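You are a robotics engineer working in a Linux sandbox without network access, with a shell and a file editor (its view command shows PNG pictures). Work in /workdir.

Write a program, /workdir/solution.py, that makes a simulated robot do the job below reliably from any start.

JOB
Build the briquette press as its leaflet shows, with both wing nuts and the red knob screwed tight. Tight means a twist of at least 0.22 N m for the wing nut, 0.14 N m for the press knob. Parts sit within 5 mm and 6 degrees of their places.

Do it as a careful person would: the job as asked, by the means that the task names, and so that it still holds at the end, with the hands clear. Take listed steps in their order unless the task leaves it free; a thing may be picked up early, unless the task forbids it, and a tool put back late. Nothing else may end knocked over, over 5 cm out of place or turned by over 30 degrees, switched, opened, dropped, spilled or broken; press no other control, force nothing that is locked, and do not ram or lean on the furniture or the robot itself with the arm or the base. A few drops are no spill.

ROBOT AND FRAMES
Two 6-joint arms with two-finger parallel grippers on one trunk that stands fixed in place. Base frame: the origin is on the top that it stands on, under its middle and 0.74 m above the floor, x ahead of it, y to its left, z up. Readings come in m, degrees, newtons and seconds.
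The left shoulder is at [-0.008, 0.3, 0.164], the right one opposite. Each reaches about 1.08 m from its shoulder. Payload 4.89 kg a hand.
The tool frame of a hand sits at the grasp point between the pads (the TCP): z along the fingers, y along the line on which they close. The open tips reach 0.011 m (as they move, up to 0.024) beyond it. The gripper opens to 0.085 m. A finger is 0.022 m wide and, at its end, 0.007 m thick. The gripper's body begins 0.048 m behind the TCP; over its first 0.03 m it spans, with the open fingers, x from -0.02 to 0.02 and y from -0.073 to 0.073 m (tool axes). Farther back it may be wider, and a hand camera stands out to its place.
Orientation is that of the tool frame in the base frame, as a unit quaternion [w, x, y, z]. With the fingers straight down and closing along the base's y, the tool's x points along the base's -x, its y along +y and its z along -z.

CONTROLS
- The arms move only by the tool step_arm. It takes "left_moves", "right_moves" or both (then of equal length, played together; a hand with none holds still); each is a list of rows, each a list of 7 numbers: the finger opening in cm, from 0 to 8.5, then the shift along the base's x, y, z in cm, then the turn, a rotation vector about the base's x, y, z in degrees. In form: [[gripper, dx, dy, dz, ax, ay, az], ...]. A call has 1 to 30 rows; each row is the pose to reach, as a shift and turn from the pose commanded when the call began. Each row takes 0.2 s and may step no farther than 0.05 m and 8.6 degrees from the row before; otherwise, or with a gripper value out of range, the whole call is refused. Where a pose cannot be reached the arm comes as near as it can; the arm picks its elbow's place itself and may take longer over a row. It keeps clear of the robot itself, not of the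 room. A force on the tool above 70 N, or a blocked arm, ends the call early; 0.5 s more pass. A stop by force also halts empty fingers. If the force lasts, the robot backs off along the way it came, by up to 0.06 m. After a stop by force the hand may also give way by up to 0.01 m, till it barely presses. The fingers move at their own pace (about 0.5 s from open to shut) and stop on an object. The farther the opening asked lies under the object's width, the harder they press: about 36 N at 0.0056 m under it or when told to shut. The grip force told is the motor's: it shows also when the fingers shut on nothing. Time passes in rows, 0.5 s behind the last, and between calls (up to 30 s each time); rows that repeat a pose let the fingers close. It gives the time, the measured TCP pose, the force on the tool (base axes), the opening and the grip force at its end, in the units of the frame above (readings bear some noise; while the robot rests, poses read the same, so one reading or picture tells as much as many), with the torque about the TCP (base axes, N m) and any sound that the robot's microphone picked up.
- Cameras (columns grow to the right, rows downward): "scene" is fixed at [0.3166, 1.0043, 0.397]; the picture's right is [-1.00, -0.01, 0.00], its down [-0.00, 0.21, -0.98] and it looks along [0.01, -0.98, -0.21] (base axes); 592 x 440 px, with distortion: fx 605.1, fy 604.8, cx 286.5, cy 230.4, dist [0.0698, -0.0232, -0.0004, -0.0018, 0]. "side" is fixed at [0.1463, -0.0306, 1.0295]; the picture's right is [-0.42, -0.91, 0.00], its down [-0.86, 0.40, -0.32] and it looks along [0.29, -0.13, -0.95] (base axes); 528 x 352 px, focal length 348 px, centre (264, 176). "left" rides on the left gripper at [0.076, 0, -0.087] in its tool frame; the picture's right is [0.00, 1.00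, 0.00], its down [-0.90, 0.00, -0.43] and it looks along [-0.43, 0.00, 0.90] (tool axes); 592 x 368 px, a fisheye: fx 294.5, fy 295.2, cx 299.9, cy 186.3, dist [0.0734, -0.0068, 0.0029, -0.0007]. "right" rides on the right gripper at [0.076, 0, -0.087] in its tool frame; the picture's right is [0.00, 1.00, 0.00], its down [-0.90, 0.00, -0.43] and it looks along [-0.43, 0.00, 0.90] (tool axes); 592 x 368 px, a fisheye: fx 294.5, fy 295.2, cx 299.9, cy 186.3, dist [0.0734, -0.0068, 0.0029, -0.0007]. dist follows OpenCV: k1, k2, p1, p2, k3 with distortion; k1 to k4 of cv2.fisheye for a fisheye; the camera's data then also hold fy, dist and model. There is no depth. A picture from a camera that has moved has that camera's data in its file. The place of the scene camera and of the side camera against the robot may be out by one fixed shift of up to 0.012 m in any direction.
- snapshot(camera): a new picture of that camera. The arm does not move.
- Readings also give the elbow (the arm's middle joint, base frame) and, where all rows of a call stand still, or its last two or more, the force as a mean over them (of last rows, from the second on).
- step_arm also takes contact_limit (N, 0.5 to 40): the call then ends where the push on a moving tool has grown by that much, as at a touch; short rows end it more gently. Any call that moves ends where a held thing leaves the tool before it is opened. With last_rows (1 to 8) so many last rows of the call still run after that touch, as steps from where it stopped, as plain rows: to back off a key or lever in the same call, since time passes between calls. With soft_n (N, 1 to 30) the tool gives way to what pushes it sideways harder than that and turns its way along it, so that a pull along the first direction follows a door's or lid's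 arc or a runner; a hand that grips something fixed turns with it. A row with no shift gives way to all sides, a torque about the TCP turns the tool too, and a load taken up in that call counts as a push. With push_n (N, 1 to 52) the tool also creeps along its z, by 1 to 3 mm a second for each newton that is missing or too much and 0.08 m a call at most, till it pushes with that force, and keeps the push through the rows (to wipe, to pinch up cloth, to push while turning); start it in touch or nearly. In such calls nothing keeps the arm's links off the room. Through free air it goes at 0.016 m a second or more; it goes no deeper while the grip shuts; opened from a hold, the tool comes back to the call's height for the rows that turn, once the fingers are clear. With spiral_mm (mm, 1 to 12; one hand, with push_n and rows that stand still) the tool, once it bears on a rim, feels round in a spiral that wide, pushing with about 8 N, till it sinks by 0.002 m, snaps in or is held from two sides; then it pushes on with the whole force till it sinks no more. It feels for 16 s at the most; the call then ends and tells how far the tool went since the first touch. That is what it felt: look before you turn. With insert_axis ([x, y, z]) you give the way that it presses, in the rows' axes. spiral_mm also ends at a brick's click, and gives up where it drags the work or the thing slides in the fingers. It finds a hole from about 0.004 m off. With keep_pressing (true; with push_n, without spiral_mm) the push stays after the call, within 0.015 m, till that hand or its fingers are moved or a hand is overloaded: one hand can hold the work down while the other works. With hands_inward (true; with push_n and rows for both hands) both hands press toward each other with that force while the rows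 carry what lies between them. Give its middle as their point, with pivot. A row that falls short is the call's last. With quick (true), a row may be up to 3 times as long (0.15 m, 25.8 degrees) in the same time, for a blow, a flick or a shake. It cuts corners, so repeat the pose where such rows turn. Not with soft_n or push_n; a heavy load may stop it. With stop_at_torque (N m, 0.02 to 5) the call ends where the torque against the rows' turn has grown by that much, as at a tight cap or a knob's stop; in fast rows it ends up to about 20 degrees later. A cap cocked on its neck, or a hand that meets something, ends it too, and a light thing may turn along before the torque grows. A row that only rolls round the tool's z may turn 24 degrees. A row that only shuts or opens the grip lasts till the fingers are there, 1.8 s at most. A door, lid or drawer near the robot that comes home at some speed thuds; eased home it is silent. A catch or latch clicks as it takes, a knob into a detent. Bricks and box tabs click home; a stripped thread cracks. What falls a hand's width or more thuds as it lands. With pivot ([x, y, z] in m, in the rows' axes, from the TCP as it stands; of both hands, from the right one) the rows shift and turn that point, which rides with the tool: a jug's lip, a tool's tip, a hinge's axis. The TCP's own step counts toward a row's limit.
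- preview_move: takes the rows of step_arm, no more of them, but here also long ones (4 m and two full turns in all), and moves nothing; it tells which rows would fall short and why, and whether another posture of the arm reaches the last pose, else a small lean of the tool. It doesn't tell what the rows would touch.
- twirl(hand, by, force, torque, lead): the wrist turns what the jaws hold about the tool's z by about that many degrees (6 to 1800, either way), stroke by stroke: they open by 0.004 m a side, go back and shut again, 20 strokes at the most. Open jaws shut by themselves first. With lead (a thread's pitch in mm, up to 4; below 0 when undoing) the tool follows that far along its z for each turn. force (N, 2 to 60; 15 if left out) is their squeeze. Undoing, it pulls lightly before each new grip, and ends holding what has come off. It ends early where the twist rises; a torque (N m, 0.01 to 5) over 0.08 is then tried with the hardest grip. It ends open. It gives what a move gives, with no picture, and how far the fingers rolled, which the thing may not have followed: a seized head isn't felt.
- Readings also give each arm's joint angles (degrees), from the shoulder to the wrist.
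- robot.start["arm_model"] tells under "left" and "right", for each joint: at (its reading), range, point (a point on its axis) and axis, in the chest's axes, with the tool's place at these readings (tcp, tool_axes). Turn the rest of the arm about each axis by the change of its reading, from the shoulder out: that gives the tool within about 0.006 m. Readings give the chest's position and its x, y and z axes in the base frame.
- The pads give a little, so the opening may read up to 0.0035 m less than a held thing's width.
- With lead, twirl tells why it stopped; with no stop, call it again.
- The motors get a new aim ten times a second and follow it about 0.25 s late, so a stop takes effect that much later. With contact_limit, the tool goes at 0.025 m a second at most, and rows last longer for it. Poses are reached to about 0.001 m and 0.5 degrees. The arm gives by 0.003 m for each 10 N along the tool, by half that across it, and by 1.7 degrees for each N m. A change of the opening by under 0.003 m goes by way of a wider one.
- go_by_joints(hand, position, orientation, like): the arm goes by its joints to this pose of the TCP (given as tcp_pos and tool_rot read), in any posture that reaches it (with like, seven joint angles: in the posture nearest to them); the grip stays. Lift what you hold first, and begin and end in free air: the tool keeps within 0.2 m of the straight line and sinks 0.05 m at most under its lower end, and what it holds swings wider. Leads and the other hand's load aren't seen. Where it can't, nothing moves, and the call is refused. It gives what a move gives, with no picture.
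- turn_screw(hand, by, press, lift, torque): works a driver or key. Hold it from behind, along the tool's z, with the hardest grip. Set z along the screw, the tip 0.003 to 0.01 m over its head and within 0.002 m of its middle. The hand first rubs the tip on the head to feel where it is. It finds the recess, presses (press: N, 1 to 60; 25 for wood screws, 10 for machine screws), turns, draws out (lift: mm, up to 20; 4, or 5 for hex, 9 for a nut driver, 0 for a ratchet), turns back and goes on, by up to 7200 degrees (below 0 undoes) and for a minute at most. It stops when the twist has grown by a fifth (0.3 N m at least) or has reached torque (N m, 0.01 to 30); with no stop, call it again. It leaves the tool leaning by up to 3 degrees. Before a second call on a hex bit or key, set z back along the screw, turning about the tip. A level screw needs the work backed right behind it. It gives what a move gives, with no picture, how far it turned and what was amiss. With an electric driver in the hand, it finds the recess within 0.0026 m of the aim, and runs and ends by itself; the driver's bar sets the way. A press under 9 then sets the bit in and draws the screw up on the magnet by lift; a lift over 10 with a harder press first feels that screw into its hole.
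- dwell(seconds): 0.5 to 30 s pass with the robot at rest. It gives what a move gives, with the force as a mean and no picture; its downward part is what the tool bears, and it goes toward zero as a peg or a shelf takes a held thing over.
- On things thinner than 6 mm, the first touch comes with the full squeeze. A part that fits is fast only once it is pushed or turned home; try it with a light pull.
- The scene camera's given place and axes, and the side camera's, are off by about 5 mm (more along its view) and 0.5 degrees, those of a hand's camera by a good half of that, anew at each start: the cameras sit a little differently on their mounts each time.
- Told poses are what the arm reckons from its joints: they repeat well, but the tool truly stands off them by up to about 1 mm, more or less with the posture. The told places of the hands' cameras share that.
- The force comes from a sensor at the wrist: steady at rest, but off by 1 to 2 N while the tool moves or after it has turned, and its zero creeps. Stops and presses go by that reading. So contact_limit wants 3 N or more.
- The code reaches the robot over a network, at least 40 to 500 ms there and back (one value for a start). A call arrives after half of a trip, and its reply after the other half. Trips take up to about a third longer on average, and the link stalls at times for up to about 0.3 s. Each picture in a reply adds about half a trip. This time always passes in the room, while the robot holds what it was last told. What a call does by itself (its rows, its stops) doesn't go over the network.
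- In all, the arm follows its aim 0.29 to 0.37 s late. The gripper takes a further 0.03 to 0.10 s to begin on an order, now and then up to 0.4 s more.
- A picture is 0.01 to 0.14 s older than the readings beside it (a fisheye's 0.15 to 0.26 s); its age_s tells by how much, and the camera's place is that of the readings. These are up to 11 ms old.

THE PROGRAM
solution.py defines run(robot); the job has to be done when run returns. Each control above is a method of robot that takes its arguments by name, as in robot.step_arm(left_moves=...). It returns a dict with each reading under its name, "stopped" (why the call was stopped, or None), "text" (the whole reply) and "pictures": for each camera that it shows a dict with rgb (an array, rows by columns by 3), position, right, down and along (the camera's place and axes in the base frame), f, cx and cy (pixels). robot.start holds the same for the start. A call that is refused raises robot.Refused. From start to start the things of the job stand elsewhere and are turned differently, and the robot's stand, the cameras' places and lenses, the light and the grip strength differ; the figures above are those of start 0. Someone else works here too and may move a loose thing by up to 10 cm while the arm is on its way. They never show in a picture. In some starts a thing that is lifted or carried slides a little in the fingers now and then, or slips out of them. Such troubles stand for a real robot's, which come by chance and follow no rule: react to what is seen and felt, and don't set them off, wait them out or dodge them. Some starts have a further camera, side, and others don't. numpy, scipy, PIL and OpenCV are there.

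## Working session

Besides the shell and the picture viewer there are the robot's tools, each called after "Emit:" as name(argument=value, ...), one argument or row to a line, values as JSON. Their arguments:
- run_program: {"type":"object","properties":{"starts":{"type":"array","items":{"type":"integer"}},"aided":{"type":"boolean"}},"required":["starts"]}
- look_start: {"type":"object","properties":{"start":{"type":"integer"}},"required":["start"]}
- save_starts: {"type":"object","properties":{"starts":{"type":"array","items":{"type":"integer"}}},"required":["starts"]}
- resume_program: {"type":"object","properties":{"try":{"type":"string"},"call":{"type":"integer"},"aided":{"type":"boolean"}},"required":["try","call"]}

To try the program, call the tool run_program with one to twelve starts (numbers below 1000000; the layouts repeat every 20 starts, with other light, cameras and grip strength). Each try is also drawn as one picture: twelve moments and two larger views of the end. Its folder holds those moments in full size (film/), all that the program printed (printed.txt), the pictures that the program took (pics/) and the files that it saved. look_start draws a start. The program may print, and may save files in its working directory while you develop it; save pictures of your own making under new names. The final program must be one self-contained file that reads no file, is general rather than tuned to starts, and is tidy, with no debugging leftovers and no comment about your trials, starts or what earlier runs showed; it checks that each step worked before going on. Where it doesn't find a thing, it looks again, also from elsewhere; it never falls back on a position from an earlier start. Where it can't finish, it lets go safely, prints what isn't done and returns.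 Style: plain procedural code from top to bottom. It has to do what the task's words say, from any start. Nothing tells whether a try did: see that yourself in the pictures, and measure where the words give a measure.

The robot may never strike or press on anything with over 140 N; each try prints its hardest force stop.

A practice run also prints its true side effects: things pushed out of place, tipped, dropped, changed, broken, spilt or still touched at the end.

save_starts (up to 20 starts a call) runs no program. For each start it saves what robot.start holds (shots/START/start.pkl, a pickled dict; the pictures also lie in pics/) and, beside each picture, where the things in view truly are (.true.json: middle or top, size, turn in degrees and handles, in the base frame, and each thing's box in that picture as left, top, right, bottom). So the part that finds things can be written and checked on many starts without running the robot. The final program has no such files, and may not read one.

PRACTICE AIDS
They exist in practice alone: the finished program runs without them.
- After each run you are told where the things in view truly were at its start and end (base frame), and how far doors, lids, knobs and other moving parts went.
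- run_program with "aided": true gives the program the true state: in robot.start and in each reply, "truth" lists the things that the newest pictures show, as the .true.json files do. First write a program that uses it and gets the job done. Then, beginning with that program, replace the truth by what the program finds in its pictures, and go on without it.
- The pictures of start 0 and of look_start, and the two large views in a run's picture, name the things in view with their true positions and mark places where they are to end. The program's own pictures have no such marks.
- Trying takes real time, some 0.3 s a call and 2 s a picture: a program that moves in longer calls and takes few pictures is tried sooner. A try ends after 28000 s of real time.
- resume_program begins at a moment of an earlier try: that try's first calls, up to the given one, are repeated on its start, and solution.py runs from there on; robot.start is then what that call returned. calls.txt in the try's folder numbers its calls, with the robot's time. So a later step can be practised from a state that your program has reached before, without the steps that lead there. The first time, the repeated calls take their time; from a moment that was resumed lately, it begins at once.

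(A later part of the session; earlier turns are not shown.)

View /workdir/v/a.png

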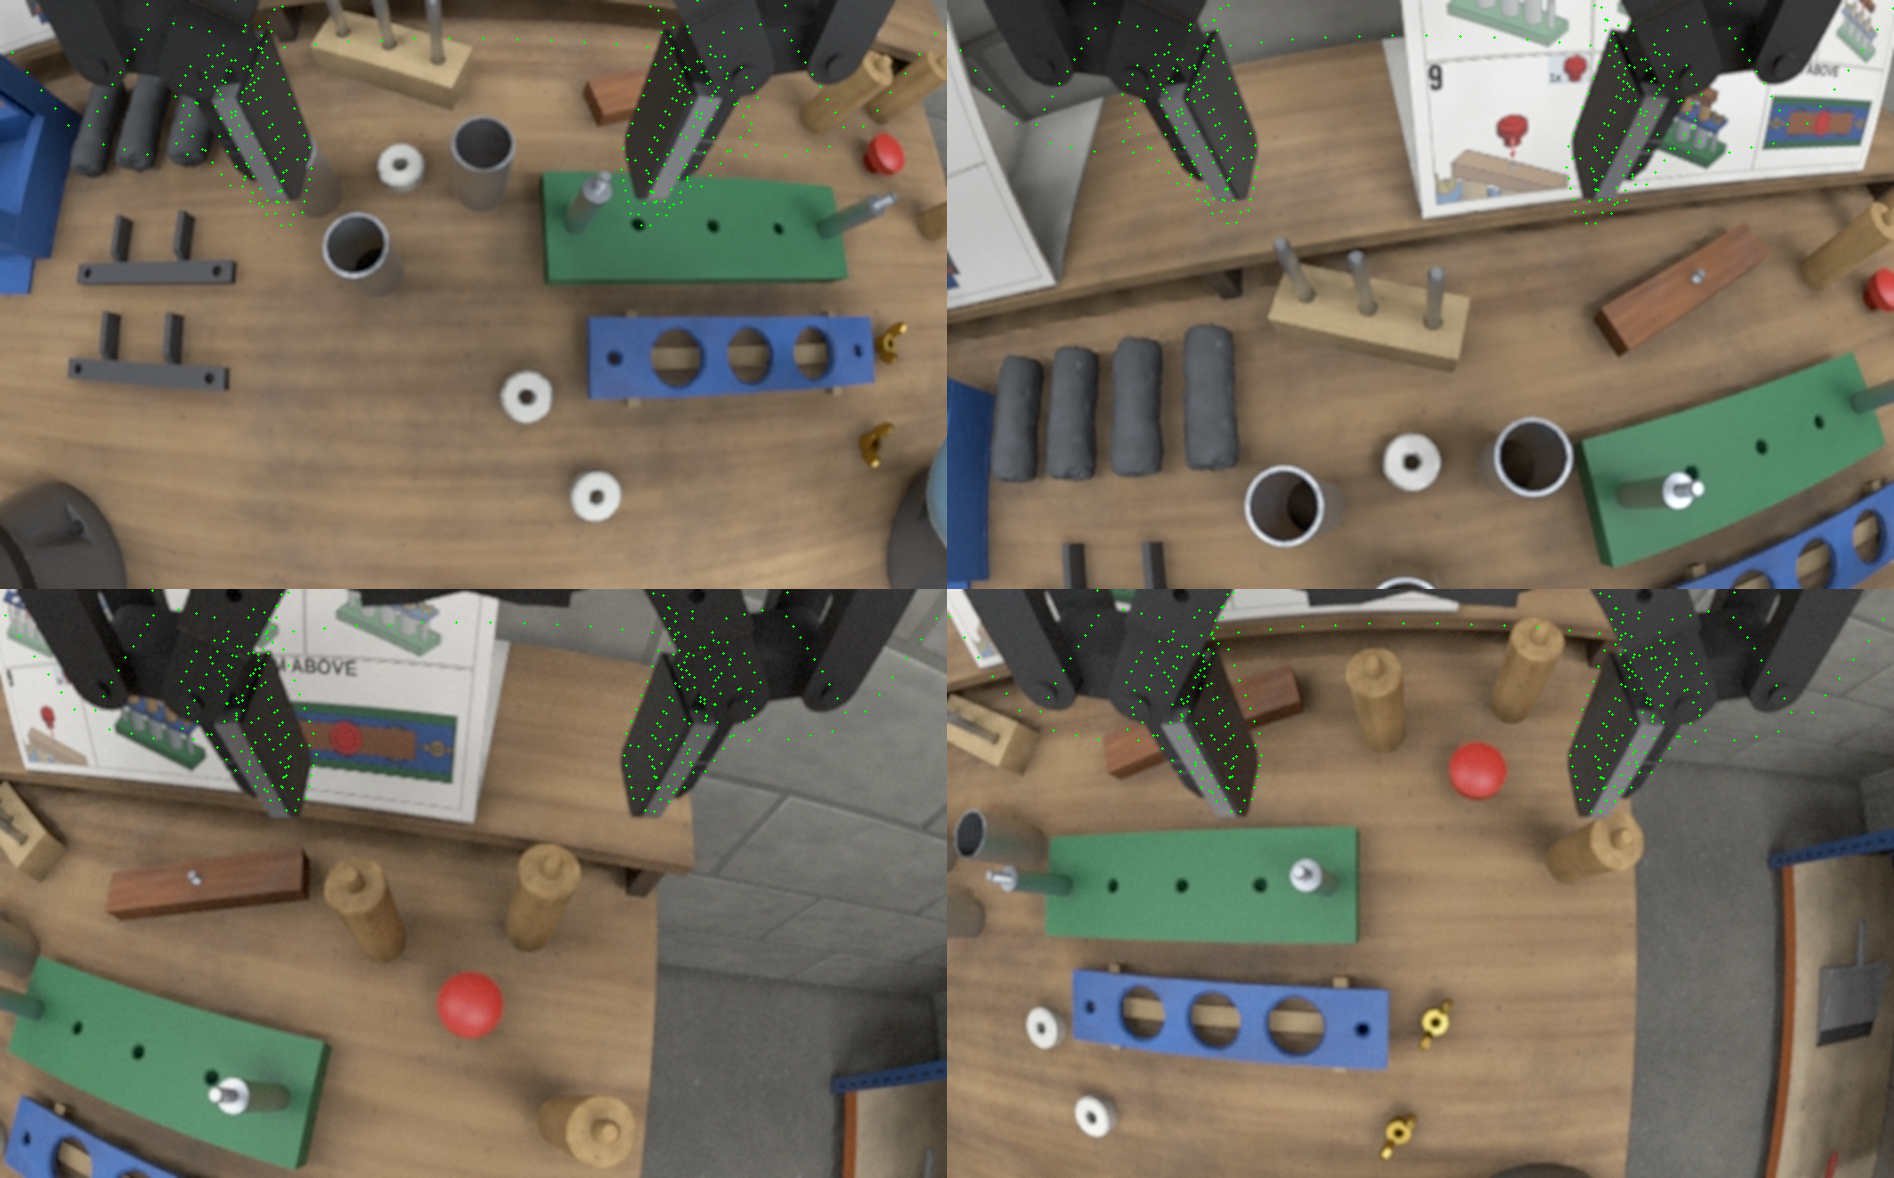

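```bash
cd /workdir && ls && ls src runs && cat src/1_geometry.py
```

```text
ba.py
cam.py
col.py
dev.py
exp.py
layouts.py
lib0.py
meas.pkl
meas.py
pics
runs
sheet.py
shots
solution.py
src
start0
t_survey.py
v
z2.py
zoom.py
runs:
002_start3
003_start0
004_start0
005_start0
006_start0
007_start0
008_start1
008_start11
008_start12
008_start14
008_start16
008_start17
008_start19
008_start2
008_start3
008_start4
008_start6
008_start9
009_start0
010_start0
011_start0

src:
1_geometry.py
2_seeing.py
"""Builds the briquette press in the order of its leaflet.

The hand cameras find the parts by colour and outline. Each part is looked at again before it
is gripped, while it is held over its place, and after it has been let go.
Poses are 4 x 4 matrices in the base frame. Lengths are in metres and angles in degrees;
the shape tables alone are in millimetres.
"""
import cv2
import numpy as np
from numpy.linalg import inv, norm
from scipy.spatial.transform import Rotation

MM = 0.001
UP = np.array([0.0, 0.0, 1.0])


# ---------------------------------------------------------------- poses

def shift(x=0.0, y=0.0, z=0.0):
    pose = np.eye(4)
    pose[:3, 3] = x, y, z
    return pose


def turn(x=0.0, y=0.0, z=0.0):
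    """The turn by a rotation vector."""
    pose = np.eye(4)
    pose[:3, :3] = cv2.Rodrigues(np.radians([x, y, z]).astype(float))[0]
    return pose


def turn_about(point, vector):
    return shift(*point) @ turn(*vector) @ shift(*-np.asarray(point))


def turn_between(first, second):
    """The rotation vector that takes the first pose to the second."""
    return Rotation.from_matrix(second[:3, :3] @ first[:3, :3].T).as_rotvec(degrees=True)


def apply(pose, points):
    return np.asarray(points) @ pose[:3, :3].T + pose[:3, 3]


def wrap(angle):
    return (angle + 180) % 360 - 180


def lean_of(direction):
    """The rotation vector that takes the vertical to this direction."""
    axis = np.cross(UP, direction)
    return axis / max(norm(axis), 1e-9) * np.degrees(np.arctan2(norm(axis), direction[2]))


def tilt_of(pose):
    return np.degrees(np.arccos(np.clip(pose[2, 2], -1, 1)))


def yaw_of(pose):
    """The turn about the vertical that is left when the pose's lean is taken out."""
    level = turn(*-lean_of(pose[:3, 2])) @ pose
    return np.degrees(np.arctan2(level[1, 0], level[0, 0]))


# ---------------------------------------------------------------- solids

def circle(centre, radius, spacing):
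    """Points on a level circle, and its tangents there."""
    angles = np.linspace(0, 2 * np.pi, max(12, int(2 * np.pi * radius / spacing)), endpoint=False)
    outward = np.c_[np.cos(angles), np.sin(angles), 0 * angles]
    return centre + radius * outward, np.cross(UP, outward)


def segment(start, end, spacing):
    """Points inside a straight edge, and its tangents there."""
    along = np.subtract(end, start)
    count = max(2, int(norm(along) / spacing))
    shares = (np.arange(count)[:, None] + 1) / (count + 1)
    return start + shares * along, np.tile(along / norm(along), (count, 1))


def cylinder(radius, bottom, top, x=0, rims=(True, True)):
    """An upright cylinder; rims tells whether its lower and upper rim show as edges."""
    radius, bottom, top, x = radius * MM, bottom * MM, top * MM, x * MM
    levels = np.linspace(bottom, top, 2 + int((top - bottom) / 0.008))
    return {"radius": radius, "x": x, "axis": 2, "span": (bottom, top),
            "planes": np.array([[0, 0, -1, -bottom], [0, 0, 1, top]]),
            "edges": [circle([x, 0, z], radius, 0.003) for z, shows in zip((bottom, top), rims) if shows],
            "skin": np.vstack([circle([x, 0, z], radius, 0.008)[0] for z in levels])}


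def prism(corners, half_width, y=0):
    """A convex outline in x and z, drawn out along y."""
    corners = np.array(corners) * MM
    span = (y - half_width) * MM, (y + half_width) * MM
    planes, edges, skin = [[0, -1, 0, -span[0]], [0, 1, 0, span[1]]], [], []
    for first, second in zip(corners, np.roll(corners, -1, axis=0)):
        normal = np.array([second[1] - first[1], first[0] - second[0]]) / norm(second - first)
        normal *= np.sign(normal @ (first - corners.mean(axis=0)))
        planes.append([normal[0], 0, normal[1], normal @ first])
        edges.append(segment([first[0], span[0], first[1]], [first[0], span[1], first[1]], 0.004))
        edges += [segment([first[0], side, first[1]], [second[0], side, second[1]], 0.005) for side in span]
        skin += [[x, side, z]
                 for x, z in np.linspace(first, second, 1 + int(norm(second - first) / 0.007), endpoint=False)
                 for side in np.linspace(*span, 2 + min(int(half_width / 4), 10))]
    return {"axis": 1, "span": span, "planes": np.array(planes), "edges": edges, "skin": np.array(skin)}


def box(half_length, half_width, bottom, top, x=0, y=0):
    left, right = x - half_length, x + half_length
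    return prism([(left, bottom), (right, bottom), (right, top), (left, top)], half_width, y)


def mirrored(corners, half_width):
    return [prism([(side * x, z) for x, z in corners], half_width) for side in (1, -1)]


def distance_to_solids(solids, points):
    """Signed distance of points, given in the solids' own frame."""
    nearest = np.inf
    for solid in solids:
        if "radius" in solid:
            across = np.hypot(points[..., 0] - solid["x"], points[..., 1]) - solid["radius"]
        else:
            across = (points @ solid["planes"][2:, :3].T - solid["planes"][2:, 3]).max(axis=-1)
        coordinate = points[..., solid["axis"]]
        along = np.maximum(solid["span"][0] - coordinate, coordinate - solid["span"][1])
        outside = np.hypot(np.maximum(across, 0), np.maximum(along, 0))
        nearest = np.minimum(nearest, outside + np.minimum(np.maximum(across, along), 0))
    return nearest


def blocks_sight(solid, points, eye):
    """Which of the lines from the points to the eye pass through the solid."""
    graze = 0.0003
    rays = eye - points
    rates = rays @ solid["planes"][:, :3].T + 1e-12
    crossings = (solid["planes"][:, 3] - graze - points @ solid["planes"][:, :3].T) / rates
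    enter = np.where(rates < 0, crossings, 0).max(axis=1, initial=0)
    leave = np.where(rates > 0, crossings, 1).min(axis=1, initial=1)
    if "radius" in solid:
        offsets = points[:, :2] - [solid["x"], 0]
        squares = (rays[:, :2] ** 2).sum(axis=1) + 1e-12
        closest = -(offsets * rays[:, :2]).sum(axis=1) / squares
        excess = ((offsets ** 2).sum(axis=1) - (solid["radius"] - graze) ** 2) / squares
        half_chord = np.sqrt(np.maximum(closest ** 2 - excess, 0))
        enter, leave = np.maximum(enter, closest - half_chord), np.minimum(leave, closest + half_chord)
    return enter < leave


def is_inside(form, points):
    inside = distance_to_solids(form["solids"], points) < 0
    for x, radius, _, dark in form["holes"]:
        if not dark:
            inside &= np.hypot(points[..., 0] - x * MM, points[..., 1]) > radius * MM
    return inside


def shape(solids, colour=None, holes=()):
    """Solids with what is needed to see and avoid them. A hole is (x, radius, z, dark inside)."""
    skin = np.vstack([solid["skin"] for solid in solids])
    low, high = skin.min(axis=0), skin.max(axis=0)
    form = {"solids": solids, "colour": colour, "holes": holes, "skin": skin,
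            "middle": (low + high) / 2, "reach": norm(high - low) / 2}
    if colour:
        axes = [np.linspace(a + 1.5 * MM, b - 1.5 * MM, 9) for a, b in zip(low, high)]
        grid = np.stack(np.meshgrid(*axes), axis=-1).reshape(-1, 3)
        form["core"] = grid[is_inside(form, grid)]
    return form


# Each shape stands on its origin, with its length along x.
BORES = (-64, 0, 64)
POSTS = (-114, 114)
SHAPES = {
    "base": shape([box(135, 42, 0, 24)] + [cylinder(9, 24, 89, x) for x in POSTS]
                  + [cylinder(3.9, 89, 108, x) for x in POSTS], "green", [(x, 5.5, 24, True) for x in BORES]),
    "pin": shape([cylinder(5, 4, 96, rims=(True, False)), cylinder(3, 0, 100, rims=(False, True))], "grey"),
    "disc": shape([cylinder(18, 0, 14), cylinder(7, 14, 14.4, rims=(False, False))], "white", [(0, 5.5, 14.4, True)]),
    "pipe": shape([cylinder(20.5, 0, 75, rims=(True, False))], "grey", [(0, 18.6, 75, True)]),
    "plate": shape([box(132, 29, 0, 10)], "blue",
                   [(x, 21.7, 10, False) for x in BORES] + [(x, 5, 10, False) for x in POSTS]),
    "nut": shape([cylinder(9, 0, 13)] + mirrored([(8, 4), (17, 9), (21, 16), (21, 23), (18, 26), (14, 26), (8, 13)], 2.5),
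                 "brass", [(0, 3.8, 13, True)]),
    "plunger": shape([cylinder(17, 0, 100), cylinder(6, 100, 108, rims=(True, False)),
                      cylinder(3.5, 108, 112, rims=(False, False))], "beech"),
    "bar": shape([box(88, 18, 0, 22), cylinder(3.9, 22, 31)], "mahogany"),
    "knob": shape([cylinder(11, 0, 18), cylinder(21, 18, 30), cylinder(15, 30, 35.5, rims=(False, False)),
                   cylinder(8, 35.5, 39, rims=(False, False))], "red"),
    "rack": shape([box(66, 22, 0, 30)], "pine"),
    "rest": shape([box(92, 7, 0, 12)] + [box(6, 38, 0, 12, x) for x in (-92, 92)]),
    "shelf": shape([box(110, 800, 48, 74, x=105), prism([(0, 74), (220, 74), (220, 350), (145, 350)], 800)]),
}


def distance_to(thing, points):
    return distance_to_solids(thing["shape"]["solids"], apply(inv(thing["pose"]), points))


def middle_of(thing):
    return apply(thing["pose"], thing["shape"]["middle"])


def new_thing(kind, pose):
    return {"kind": kind, "shape": SHAPES[kind], "pose": pose, "state": "loose"}


def without(things, *left_out):
    return [thing for thing in things if not any(thing is other for other in left_out)]


# ---------------------------------------------------------------- the hand's own shape

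DOWN = turn(y=180)
HAND_FRAME = DOWN @ turn(z=90)
HAND_SHAPES = {}


def tip_length(opening):
    """How far the fingertips reach beyond the TCP: they swing forward as they close."""
    return np.sqrt(0.057 ** 2 - (opening / 2 - 0.0052) ** 2) - 0.0323


def hand_at(tool, opening):
    """The gripper and its camera, as a thing."""
    gap = round(opening / MM)
    if gap not in HAND_SHAPES:
        pad, tip = gap / 2, -tip_length(gap * MM) / MM
        HAND_SHAPES[gap] = shape(
            mirrored([(pad, tip), (pad + 7.5, tip), (pad + 7.5, tip + 38), (pad, tip + 38)], 11)
            + mirrored([(pad + 7, tip + 2), (pad + 14, tip + 9), (pad + 17, tip + 40), (pad + 7, tip + 40)], 8)
            + mirrored([(pad + 1, tip + 39), (pad + 14, tip + 37), (pad + 31, tip + 45), (pad / 5 + 64, 70),
                        (pad / 5 + 62, 92), (7, 80)], 19.5)
            + [box(30, 20, 48, 78), cylinder(44, 76, 150), box(25, 32, 78, 125, y=72)])
    return {"kind": "hand", "shape": HAND_SHAPES[gap], "pose": tool @ HAND_FRAME}
```

```bash
cd /workdir && cat src/2_seeing.py
```

```text
# ---------------------------------------------------------------- pictures

# Ranges of hue, saturation and lightness, as logarithms relative to the bench's own colour.
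COLOURS = {
    "bench": ((-0.09, 0.08), (-0.22, 0.25), (-1.5, 1.0)),
    "green": ((0.5, 9.0), (-9.0, -0.2), (-2.0, 2.0)),
    "blue": ((-0.6, 0.4), (-9.0, -0.95), (-2.0, 2.0)),
    "red": ((-9.0, -0.55), (-0.3, 9.0), (-3.0, 2.0)),
    "brass": ((0.33, 9.0), (-0.15, 9.0), (-2.0, 2.0)),
    "beech": ((0.06, 0.33), (0.08, 0.7), (-1.5, 1.0)),
    "pine": ((0.05, 0.3), (-0.25, 0.3), (-1.0, 1.0)),
    "mahogany": ((-0.5, -0.09), (0.05, 0.9), (-2.0, 0.5)),
    "grey": ((-0.25, 0.25), (-0.95, -0.15), (-3.0, 2.0)),
    "white": ((-0.2, 0.2), (-0.9, -0.25), (0.2, 2.0)),
}


def make_view(picture, mount, hand):
    """A hand camera's picture with its colours put relative to the bench."""
    rgb = picture["rgb"].astype(np.float32) + 4
    red, green, blue = cv2.split(np.log(cv2.GaussianBlur(rgb, (0, 0), 0.8)))
    warm, yellow = red - green, green - blue
    wood = (warm > 0.13) & (warm < 0.45) & (yellow > 0.15) & (yellow < 0.55) & (green > np.log(45))
    if wood.sum() < 500:
        wood[:] = True
    bench = [np.median(channel[wood]) for channel in (warm, yellow, green)]
    warm, yellow = warm - bench[0], yellow - bench[1]
    rgb /= np.exp([bench[2] + bench[0], bench[2], bench[2] - bench[1]])
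    told = shift(*picture["position"])
    axes = np.column_stack([picture["right"], picture["down"], picture["along"]])
    told[:3, :3] = Rotation.from_matrix(axes).as_matrix()
    return {"told": told, "camera": told @ mount, "hand": hand, "dist": picture["dist"],
            "focal": np.array([picture["f"], picture["fy"]]),
            "centre": np.array([picture["cx"], picture["cy"]]) - 0.5,
            "tones": np.dstack([yellow - 1.15 * warm, yellow + warm, green - bench[2]]),
            "detail": rgb @ np.float32([[1 / 3, 1.5, 0], [1 / 3, -1.5, 1.5], [1 / 3, 0, -1.5]]),
            "masks": {}, "levels": {}}


def project(view, points):
    local = (points - view["camera"][:3, 3]) @ view["camera"][:3, :3]
    off_axis = np.hypot(local[..., 0], local[..., 1]) + 1e-12
    angle = np.arctan2(off_axis, local[..., 2])
    bent = angle * np.polyval([*view["dist"][3::-1], 1], angle * angle)
    return view["centre"] + view["focal"] * local[..., :2] * (bent / off_axis)[..., None]


def in_frame(view, pixels):
    height, width = view["tones"].shape[:2]
    return (pixels[..., 0] > 3) & (pixels[..., 0] < width - 4) & (pixels[..., 1] > 3) & (pixels[..., 1] < height - 4)


def sample(image, pixels, method=cv2.INTER_LINEAR):
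    return cv2.remap(image, pixels.astype(np.float32), None, method, borderMode=cv2.BORDER_REPLICATE)


def colour_mask(view, colour):
    if colour not in view["masks"]:
        low, high = np.array(COLOURS[colour]).T
        view["masks"][colour] = ((view["tones"] > low) & (view["tones"] < high)).all(axis=2).astype(np.float32)
    return view["masks"][colour]


def in_sight(view, points, things):
    """Which points lie in the picture with neither the fingers nor one of the things before them."""
    eye = view["camera"][:3, 3]
    seen = in_frame(view, project(view, points))
    rays = (points - eye) / norm(points - eye, axis=1, keepdims=True)
    for thing in [view["hand"]] + things:
        offset = middle_of(thing) - eye
        close = np.flatnonzero(seen & (offset @ offset - (rays @ offset) ** 2 < thing["shape"]["reach"] ** 2))
        if len(close):
            to_thing = inv(thing["pose"])
            local, local_eye = apply(to_thing, points[close]), apply(to_thing, eye)
            for solid in thing["shape"]["solids"]:
                seen[close] &= ~blocks_sight(solid, local, local_eye)
    return seen


# ---------------------------------------------------------------- fitting outlines

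def outline(thing, view, others):
    """The visible edge points of a thing, their tangents, and which of them bound a dark hole."""
    eye = apply(inv(thing["pose"]), view["camera"][:3, 3])
    edges = []
    for solid in thing["shape"]["solids"]:
        edges += [(*edge, False) for edge in solid["edges"]]
        bottom, top = solid["span"]
        if "radius" in solid and top - bottom > 0.006:
            bearing = np.arctan2(eye[1], eye[0] - solid["x"])
            spread = np.arccos(min(1, solid["radius"] / np.hypot(eye[1], eye[0] - solid["x"])))
            for angle in (bearing - spread, bearing + spread) if spread else ():
                x, y = solid["x"] + solid["radius"] * np.cos(angle), solid["radius"] * np.sin(angle)
                edges.append((*segment([x, y, bottom], [x, y, top], 0.004), False))
    for x, radius, z, dark in thing["shape"]["holes"]:
        edges.append((*circle([x * MM, 0, z * MM], radius * MM, 0.003), dark))
    points = apply(thing["pose"], np.vstack([edge[0] for edge in edges]))
    tangents = np.vstack([edge[1] for edge in edges]) @ thing["pose"][:3, :3].T
    dark = np.concatenate([np.full(len(edge[0]), edge[2]) for edge in edges])
    seen = in_sight(view, points, [thing] + others)
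    return points[seen], tangents[seen], dark[seen]


def picture_normals(view, points, tangents):
    pixels = project(view, points)
    along = project(view, points + 1e-4 * tangents) - pixels
    along /= norm(along, axis=-1, keepdims=True) + 1e-12
    return pixels, along[..., ::-1] * [1, -1]


def match_edges(thing, view, others, reach):
    """Seeks the picture's edge within reach pixels of each point of the outline.

    Gives the points, how many pixels off the edges lie, how strong they are, and by how many
    pixels each point moves towards its edge per metre along x, y and z.
    """
    points, tangents, dark = outline(thing, view, others)
    if not len(points):
        return points, np.zeros(0), np.zeros(0), points
    pixels, normals = picture_normals(view, points, tangents)
    steps = np.arange(-reach - 1, reach + 1.01, 0.5)
    lines = pixels[:, None] + normals[:, None] * steps[:, None]
    aside = (normals[:, ::-1] * [1, -1])[:, None]
    profiles = np.mean([sample(view["detail"], lines + k * aside, cv2.INTER_CUBIC) for k in (-1.2, 0, 1.2)], axis=0)
    slopes, steps = profiles[:, 2:] - profiles[:, :-2], steps[2:-2]
    contrast = norm(slopes, axis=2)
    contrast[dark] *= slopes[dark][..., 0] < 0
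    before, here, after = contrast[:, :-2], contrast[:, 1:-1], contrast[:, 2:]
    peaks = here * ((here >= before) & (here > after))
    best = np.arange(len(points)), np.argmax(np.sqrt(peaks) * np.exp(-0.7 * (steps / reach) ** 2), axis=1)
    between = (before[best] - after[best]) / (before[best] - 2 * here[best] + after[best] - 1e-9)
    gains = [((project(view, points + step) - pixels) * normals).sum(axis=1) for step in 1e-4 * np.eye(3)]
    return points, steps[best[1]] + 0.25 * np.clip(between, -1, 1), peaks[best], np.column_stack(gains) / 1e-4


def motion_gains(points, gains, pose):
    """Pixels moved per metre along, and per degree about, the axes of the pose."""
    turning = np.radians(np.cross(points - pose[:3, 3], gains))
    return np.hstack([gains @ pose[:3, :3], turning @ pose[:3, :3]])


def nudge(motion):
    return shift(*motion[:3]) @ turn(*motion[3:])


# How far a fit may be expected to move a thing: along x, y, z, then about x, y, z.
STANDING = np.array([0.003, 0.003, 0, 0, 0, 3])
FREE = np.array([0.003, 0.003, 0.003, 3, 3, 3])
FIXED = np.zeros(6)
CAMERA_PLAY = np.array([0.001, 0.001, 0.001, 0.1, 0.1, 0.1])


def fit(things, views, others, play=STANDING, reaches=(5, 3, 2, 1.5), axes=np.eye(4), camera_play=FIXED):
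    """Moves the things, and if asked the camera on its mount, till the outlines lie on the edges."""
    motions = np.zeros((len(things) + 1, 6))
    for reach in reaches:
        normal_matrix, pull = np.eye(motions.size), -motions.ravel()
        pivots = [shift(*middle_of(thing) - axes[:3, 3]) @ axes for thing in things]
        for index, thing in enumerate(things):
            columns = np.r_[6 * index:6 * index + 6, motions.size - 6:motions.size]
            for view in views:
                points, offsets, contrast, gains = match_edges(thing, view, without(things + others, thing), reach)
                weights = np.clip(contrast / 0.06, 0, 1) ** 2 / (1 + (3 * offsets / reach) ** 2)
                rows = np.hstack([motion_gains(points, gains, pivots[index]) * play,
                                  -motion_gains(points, gains, view["camera"]) * camera_play])
                normal_matrix[np.ix_(columns, columns)] += rows.T @ (rows * weights[:, None])
                pull[columns] += rows.T @ (weights * offsets)
        steps = np.linalg.solve(normal_matrix, pull).reshape(-1, 6)
        motions += steps
        for thing, pivot, step in zip(things, pivots, steps):
            thing["pose"] = pivot @ nudge(step * play) @ inv(pivot) @ thing["pose"]
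        for view in views:
            view["camera"] = view["camera"] @ nudge(steps[-1] * camera_play)


def evidence(thing, views, others):
    """The share of the outline that lies on edges, the share of the body that has the right
    colour, and how many whole views of the thing that rests on."""
    on_edge, coloured = [], []
    core = apply(thing["pose"], thing["shape"]["core"])
    others = without(others, thing)
    for view in views:
        _, offsets, contrast, gains = match_edges(thing, view, others, 3)
        on_edge += list((contrast > 0.025) & (abs(offsets) < 0.7 + 0.0004 * norm(gains, axis=1)))
        pixels = project(view, core[in_sight(view, core, others)]).round().astype(int)
        coloured += list(colour_mask(view, thing["shape"]["colour"])[pixels[:, 1], pixels[:, 0]])
    return sum(on_edge) / (len(on_edge) + 2), sum(coloured) / (len(coloured) + 2), len(coloured) / len(core)


def likeness(thing, views, others):
    """From 0 to 1, how well the pictures agree that the thing is where it is thought to be."""
    edges, colour, _ = evidence(thing, views, others)
    return edges * min(1, colour / 0.6)


# ---------------------------------------------------------------- searching the bench

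CELL = 0.003
AREA = np.stack(np.meshgrid(np.arange(0.03, 0.66, CELL), np.arange(-0.58, 0.34, CELL), indexing="ij"), axis=-1)
LEVELS = np.arange(0.005, 0.2, 0.008)


def colour_votes(views, colour, height):
    """For each cell of the area, the share of the views that see this colour at this height."""
    votes, voters = 0, 0.3
    for view in views:
        if "open" not in view:
            view["open"] = np.ones(view["tones"].shape[:2], np.float32)
            for solid in view["hand"]["shape"]["solids"][:6]:
                pixels = project(view, apply(view["hand"]["pose"], solid["skin"]))
                cv2.fillConvexPoly(view["open"], cv2.convexHull(pixels.astype(np.int32)), 0)
            view["open"] = cv2.erode(view["open"], np.ones((17, 17), np.uint8))
        if height not in view["levels"]:
            pixels = project(view, np.dstack([AREA, np.full(AREA.shape[:2], height)])).astype(np.float32)
            view["levels"][height] = pixels, in_frame(view, pixels) & (sample(view["open"], pixels) > 0.5)
        pixels, valid = view["levels"][height]
        votes, voters = votes + valid * sample(colour_mask(view, colour), pixels), voters + valid
    return (votes / voters).astype(np.float32)


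def resting(kind, roll=0, height=0.0):
    """The pose of a part that is rolled about its x axis and rests at this height."""
    pose = turn(x=roll) @ shift(*-SHAPES[kind]["middle"])
    return shift(z=height - apply(pose, SHAPES[kind]["skin"])[:, 2].min()) @ pose


def candidates(kind, views, stance, count):
    """The likeliest poses of a part in this stance: its colour fills it and ends around it."""
    form = SHAPES[kind]
    is_round = all("radius" in solid for solid in form["solids"])
    upright = tilt_of(stance) % 180 < 1e-3
    yaws = [0] if is_round and upright else np.arange(0, 180 if upright else 360, 4 if form["reach"] > 0.065 else 10)
    heights = apply(stance, form["solids"][0]["skin"])[:, 2]
    levels = LEVELS[(LEVELS > heights.min()) & (LEVELS < heights.max())]
    levels = levels[::-1][::1 + len(levels) // 6]
    votes = [colour_votes(views, form["colour"], level) ** 2 for level in levels]
    half = int(form["reach"] / CELL) + 5
    offsets = CELL * np.arange(-half, half + 1)
    grid = np.stack(np.meshgrid(offsets, offsets, levels, indexing="ij"), axis=-1)
    scores = []
    for yaw in yaws:
        local = apply(inv(turn(z=yaw) @ stance), grid)
        inside = is_inside(form, local)
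        around = abs(distance_to_solids(form["solids"], local) - 0.007) < 0.005
        kernel = inside / inside.sum() - around / around.sum()
        scores.append(sum(cv2.filter2D(vote, -1, kernel[..., k], borderType=cv2.BORDER_REPLICATE)
                          for k, vote in enumerate(votes)))
    score, best_yaw = np.max(scores, axis=0), np.argmax(scores, axis=0)
    poses = []
    while len(poses) < count and score.max() > 0.08:
        cell = np.unravel_index(score.argmax(), score.shape)
        poses.append(shift(*AREA[cell]) @ turn(z=yaws[best_yaw[cell]]) @ stance)
        score[norm(AREA - AREA[cell], axis=2) < max(0.025, form["reach"] / 2)] = 0
    return poses


def overlaps(thing, others):
    core = apply(thing["pose"], thing["shape"]["core"])
    return any(is_inside(other["shape"], apply(inv(other["pose"]), core)).mean() > 0.3 for other in others)


def find(kind, count, views, others, stances, reaches=(5, 3, 2, 1.5), least=0.5):
    """Up to count parts of a kind in the views, apart from the things that are already known."""
    rated = []
    for stance in stances:
        for pose in candidates(kind, views, stance, count + 5):
            thing = new_thing(kind, pose)
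            if not overlaps(thing, others):
                fit([thing], views, others, reaches=reaches)
                rated.append((likeness(thing, views, others), thing))
    found = []
    for rating, thing in sorted(rated, key=lambda entry: -entry[0]):
        if rating >= least and len(found) < count and not overlaps(thing, others + found):
            found.append(thing)
    return found


def find_shelf(views):
    """The shelf behind the parts, placed by the lower edge of the leaflet that stands on it."""
    paper = (colour_votes(views, "white", 0.074) > 0.55).astype(np.uint8)
    paper = cv2.morphologyEx(paper, cv2.MORPH_OPEN, np.ones((1, 15), np.uint8))
    columns = np.flatnonzero(paper.any(axis=0))
    if len(columns) < 60:
        return None
    x, y = AREA[paper.argmax(axis=0)[columns], columns].T
    apart = len(columns) // 3
    slope = np.median((x[apart:] - x[:-apart]) / (y[apart:] - y[:-apart]))
    return new_thing("shelf", shift(np.median(x - slope * y) - CELL / 2) @ turn(z=-np.degrees(np.arctan(slope))))
```

```bash
cd /workdir && cat dev.py t_survey.py lib0.py sheet.py; cat exp.py
```

```text
import glob,pickle,time,sys
for f in sorted(glob.glob('/workdir/src/[1-8]_*.py')): exec(compile(open(f).read(),f,'exec'))
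np.set_printoptions(suppress=True,precision=2,linewidth=200)
from layouts import truth
NAME={'base':'press base','pin':'core pin','disc':'ejector disc','pipe':'press pipe','plate':'guide plate','nut':'wing nut','plunger':'hollow plunger','bar':'press bar'}
def toolpose(r,h):
    q=r[h+'_tool_rot'];T=shift(*r[h+'_tcp_pos']);T[:3,:3]=Rotation.from_quat([*q[1:],q[0]]).as_matrix();return T
def load(run):
    V=[]
    for t,h,r in pickle.load(open(f'runs/{run}/shots.pkl','rb')):
        v=make_view(r['pictures'][h],np.eye(4),hand_at(toolpose(r['state'],h),r['state'][h+'_width']));v['rgb']=r['pictures'][h]['rgb'];v['name']=h;V.append(v)
    return V
def draw(v,things,scale=2,hand=False):
    im=cv2.resize(v['rgb'][:,:,::-1],None,fx=scale,fy=scale,interpolation=cv2.INTER_CUBIC);im=(255*(im/255.)**.75).astype(np.uint8)
    for t in things:
        P=outline(t,v,without(things,t))[0]
        for x,y in (project(v,P)+.5)*scale-.5: cv2.circle(im,(int(round(x)),int(round(y))),1 if scale>2 else 0,(255,255,0),-1)
    if hand:
        for s in v['hand']['shape']['solids'][:7]:
            for e in s['edges']:
                for x,y in (project(v,apply(v['hand']['pose'],e[0]))+.5)*scale-.5: cv2.circle(im,(int(round(x)),int(round(y))),1,(0,255,0),-1)
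    return im[::-1,::-1].copy()
def sheet(L,n,f='v/a.png'):
    L=list(L)
    while len(L)%n:L.append(L[0]*0)
    cv2.imwrite(f,np.vstack([np.hstack(L[j:j+n]) for j in range(0,len(L),n)]))
from dev import *
for s in map(int,sys.argv[1:]):
    V=load(f'008_start{s}');t0=time.process_time()
    W=[new_thing('base',candidates('base',V,resting('base'),1)[0]),new_thing('plate',candidates('plate',V,resting('plate',0,.012),1)[0])]
    for h in('left','right'): fit(W,[v for v in V if v['name']==h],[],reaches=(9,7,5,3,2,1.5),camera_play=CAMERA_PLAY)
    for v in V: v['levels']={};v.pop('open')
    t1=time.process_time();extra=[]
    for k,n in(('bar',1),('rack',1),('plunger',3),('pipe',3),('disc',3),('knob',1),('nut',2)):
        F=find(k,n+1,V,W,[resting(k)],least=0);W+=F[:n];extra+=[(k,round(float(likeness(f,V,W)),2)) for f in F[n:]]
        if k=='rack': W+=[new_thing('pin',F[0]['pose']@shift(x,0,.005)) for x in(-.044,0,.044)]
    t2=time.process_time()
    for h in('left','right'): fit(W,[v for v in V if v['name']==h],[],reaches=(3,2,1.5),camera_play=CAMERA_PLAY)
    fit(W,V,[],reaches=(2,))
    sh=find_shelf(V)
    print('start',s,'cpu %.1f %.1f %.1f'%(t1-t0,t2-t1,time.process_time()-t2),'shelf %.3f %.1f'%(sh['pose'][0,3],yaw_of(sh['pose'])),[np.r_[(inv(v['told'])@v['camera'])[:3,3]*1000,turn_between(np.eye(4),inv(v['told'])@v['camera'])] for v in(V[0],V[-1])])
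    T=truth(s);o=[]
    for t in W:
        e=min([norm(np.array(x['centre'][:2])-t['pose'][:2,3]) for x in T if x['name']==NAME.get(t['kind'])]+[9])*1000
        ev=evidence(t,V,W);o.append('%s %s %d/%d'%(t['kind'][:3],'%.1f'%e if e<20 else (t['pose'][:2,3]*1000).round(),ev[0]*100,ev[1]*100))
    print('  ','|'.join(o),extra)
sheet([draw(V[i],W+[sh],1.6,True) for i in(2,3,6,7)],2)
import pickle, time
import numpy as np, cv2
from scipy.spatial.transform import Rotation as Rot
np.set_printoptions(suppress=True,precision=4,linewidth=200)
DOWN=np.diag([-1.,1.,-1.])
S={}
SHOTS=[]
def rz(a): return Rot.from_euler('z',a,degrees=True).as_matrix()
def ry(a): return Rot.from_euler('y',a,degrees=True).as_matrix()
def rx(a): return Rot.from_euler('x',a,degrees=True).as_matrix()
def pose(h):
    r=S['r'];q=r[h+'_tool_rot']
    return np.array(r[h+'_tcp_pos']),Rot.from_quat([q[1],q[2],q[3],q[0]]).as_matrix()
def init(robot):
    S['robot']=robot;S['r']=robot.start
    S['g']={h:min(8.5,robot.start[h+'_width']*100) for h in('left','right')}
def move(h,p=None,R=None,g=None,step=.04,turn=8,hold=0,**kw):
    p0,R0=pose(h)
    p=p0 if p is None else np.array(p,float);R=R0 if R is None else R
    if g is not None:S['g'][h]=g
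    d=p-p0;rv=Rot.from_matrix(R@R0.T).as_rotvec(degrees=True)
    n=int(max(1,np.ceil(np.linalg.norm(d)/step),np.ceil(np.linalg.norm(rv)/turn)))
    if n+hold>30:
        move(h,p0+d/2,Rot.from_rotvec(rv/2,degrees=True).as_matrix()@R0,g,step,turn,0,**kw)
        if S['r']['stopped']: return S['r']
        return move(h,p,R,g,step,turn,hold,**kw)
    rows=[[S['g'][h],*(d*100*k/n),*(rv*k/n)] for k in list(range(1,n+1))+[n]*hold]
    S['r']=S['robot'].step_arm(**{h+'_moves':[[float(x) for x in r] for r in rows]},**kw)
    if S['r']['stopped']: print('STOP',S['r']['stopped'][:80])
    return S['r']
def snap(c,tag=''):
    r=S['robot'].snapshot(camera=c)
    SHOTS.append((tag,c,r))
    return r
def save():
    pickle.dump(SHOTS,open('shots.pkl','wb'))
def tip(w): return .011+np.sqrt(.057**2-(.0373+(w-.085)/2)**2)-.0431
def rep(h,tag):
    r=S['r'];print(tag,'t',r['clock'],'p',r[h+'_tcp_pos'],'F',r[h+'_force'],'M',r[h+'_wrist_torque'],'w',r[h+'_width'],r[h+'_grip_force'],{k:v for k,v in r.items() if not k.startswith(('left_','right_','chest','stop','text','pict','truth','clock')) and 'joints allow' not in k})
def pick(h,xy,ztip,w,yaw,op=1.2,H=.2):
    R=rz(yaw)@DOWN
    move(h,[*xy,H],DOWN,g=w*100+op);move(h,[*xy,H],R)
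    move(h,[*xy,ztip+tip(w)+.03],R);move(h,[*xy,ztip+tip(w)],R,step=.005,contact_limit=6)
    move(h,[*xy,ztip+tip(w)],R,g=0,hold=1);rep(h,'grip')
    move(h,[*xy,H],R,step=.02)
def put(h,xy,z,w,yaw,pre,op=.8,H=.2,lim=8):
    R=rz(yaw)@DOWN
    move(h,[*xy,H],DOWN);move(h,[*xy,H],R);move(h,[*xy,z+pre],R,hold=2);rep(h,'above');snap(h,'above')
    move(h,[*xy,z-.003],R,step=.005,contact_limit=lim);rep(h,'down %.4f'%z)
    if op:
        move(h,g=w*100+op);move(h,[*xy,H],R,step=.02)
B=np.array([.40495,-.131]);u=np.array([np.cos(np.radians(-90.2)),np.sin(np.radians(-90.2))])
def tr(*names):
    print('   TRUTH',[(t['name'],t['centre'],t['yaw'],t['tilt']) for t in S['r']['truth'] if t['name'].split()[-1] in names])
def rows(h,R,**kw):
    S['r']=S['robot'].step_arm(**{h+'_moves':[[float(x) for x in r] for r in R]},**kw);S['g'][h]=R[-1][0]
    if S['r']['stopped']: print('STOP',S['r']['stopped'][:120])
    return S['r']
import sys,cv2,numpy as np
fs=sys.argv[2:];n=int(sys.argv[1]);L=[]
for f in fs:
    im=cv2.imread(f)
    if 'left' in f or 'right' in f: im=im[::-1,::-1]
    im=cv2.resize(im,(592,368)).copy();cv2.putText(im,f.split('/')[-1],(5,360),0,.5,(0,255,255));L.append(im)
while len(L)%n:L.append(L[0]*0)
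cv2.imwrite('v/a.png',np.vstack([np.hstack(L[j:j+n]) for j in range(0,len(L),n)]))
def prev(h,p,yaw):
    p0,R0=pose(h);R=rz(yaw)@DOWN;rv=Rot.from_matrix(R@R0.T).as_rotvec(degrees=True)
    r=S['robot'].preview_move(**{h+'_moves':[[3,*map(float,(np.array([p[0],p[1],z])-p0)*100),*map(float,rv)] for z in(.2,p[2])]})
    print(h,p,yaw,{k:v for k,v in r.items() if k not in('truth','pictures','text')})
def run(robot):
    init(robot);h='right'
    p,R=pose(h);move(h,[*p[:2],.2])
    for p in ([.2,-.367,.028],[.26,-.335,.028],[.28,-.346,.028],[.137,-.02,.028]): prev(h,p,0)
    prev('left',[.137,-.02,.028],0)
    for k,xy,e in zip((-1,0,1),[(.4923,-.2596),(.4925,-.3897),(.4199,-.4377)],(0,.001,.002)):
        pick(h,xy,.072,.034,0,H=.24);put(h,B+u*k*.064+[e,0],.112+tip(.034),.034,90,.072,H=.24)
        tr('plunger')
    pick(h,(.5236,-.0696),.0235,.008,-10.1,H=.2);tr('bar');snap(h)
    put(h,B,.1635+tip(.008),.008,-.2,.016,H=.21);tr('bar','plunger')
    pick(h,(.3537,-.4296),.012,.042,0,H=.23);snap(h);put(h,B,.180+tip(.042),.042,0,.008,H=.23,op=0,lim=4)
    r=rows(h,[[0,0,0,0,0,0,-22.5*k] for k in range(1,7)])
    for i in range(10):
        rows(h,[[5.2,0,0,0,0,0,0]]+[[5.2,0,0,0,0,0,22.5*k] for k in range(1,13)]+[[5.2,0,0,0,0,0,270],[4.05,0,0,0,0,0,270]])
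        r=rows(h,[[4.05,0,0,-.0625*k/8,0,0,-22.5*k] for k in range(1,13)],stop_at_torque=.1);rep(h,'stroke');print(r[h+'_joint angles'][-1]);tr('knob')
        if r['stopped']:break
    move(h,g=5.2);rep(h,'open');tr('knob','bar')
    S['r']=robot.twirl(hand=h,by=90,lead=1.25,torque=.22);rep(h,'twirl');tr('knob','bar');print(S['r']['stopped'],S['r'][h+'_joint angles'])
    snap(h);move(h,[*B,.27],DOWN);snap(h)
    save()
```

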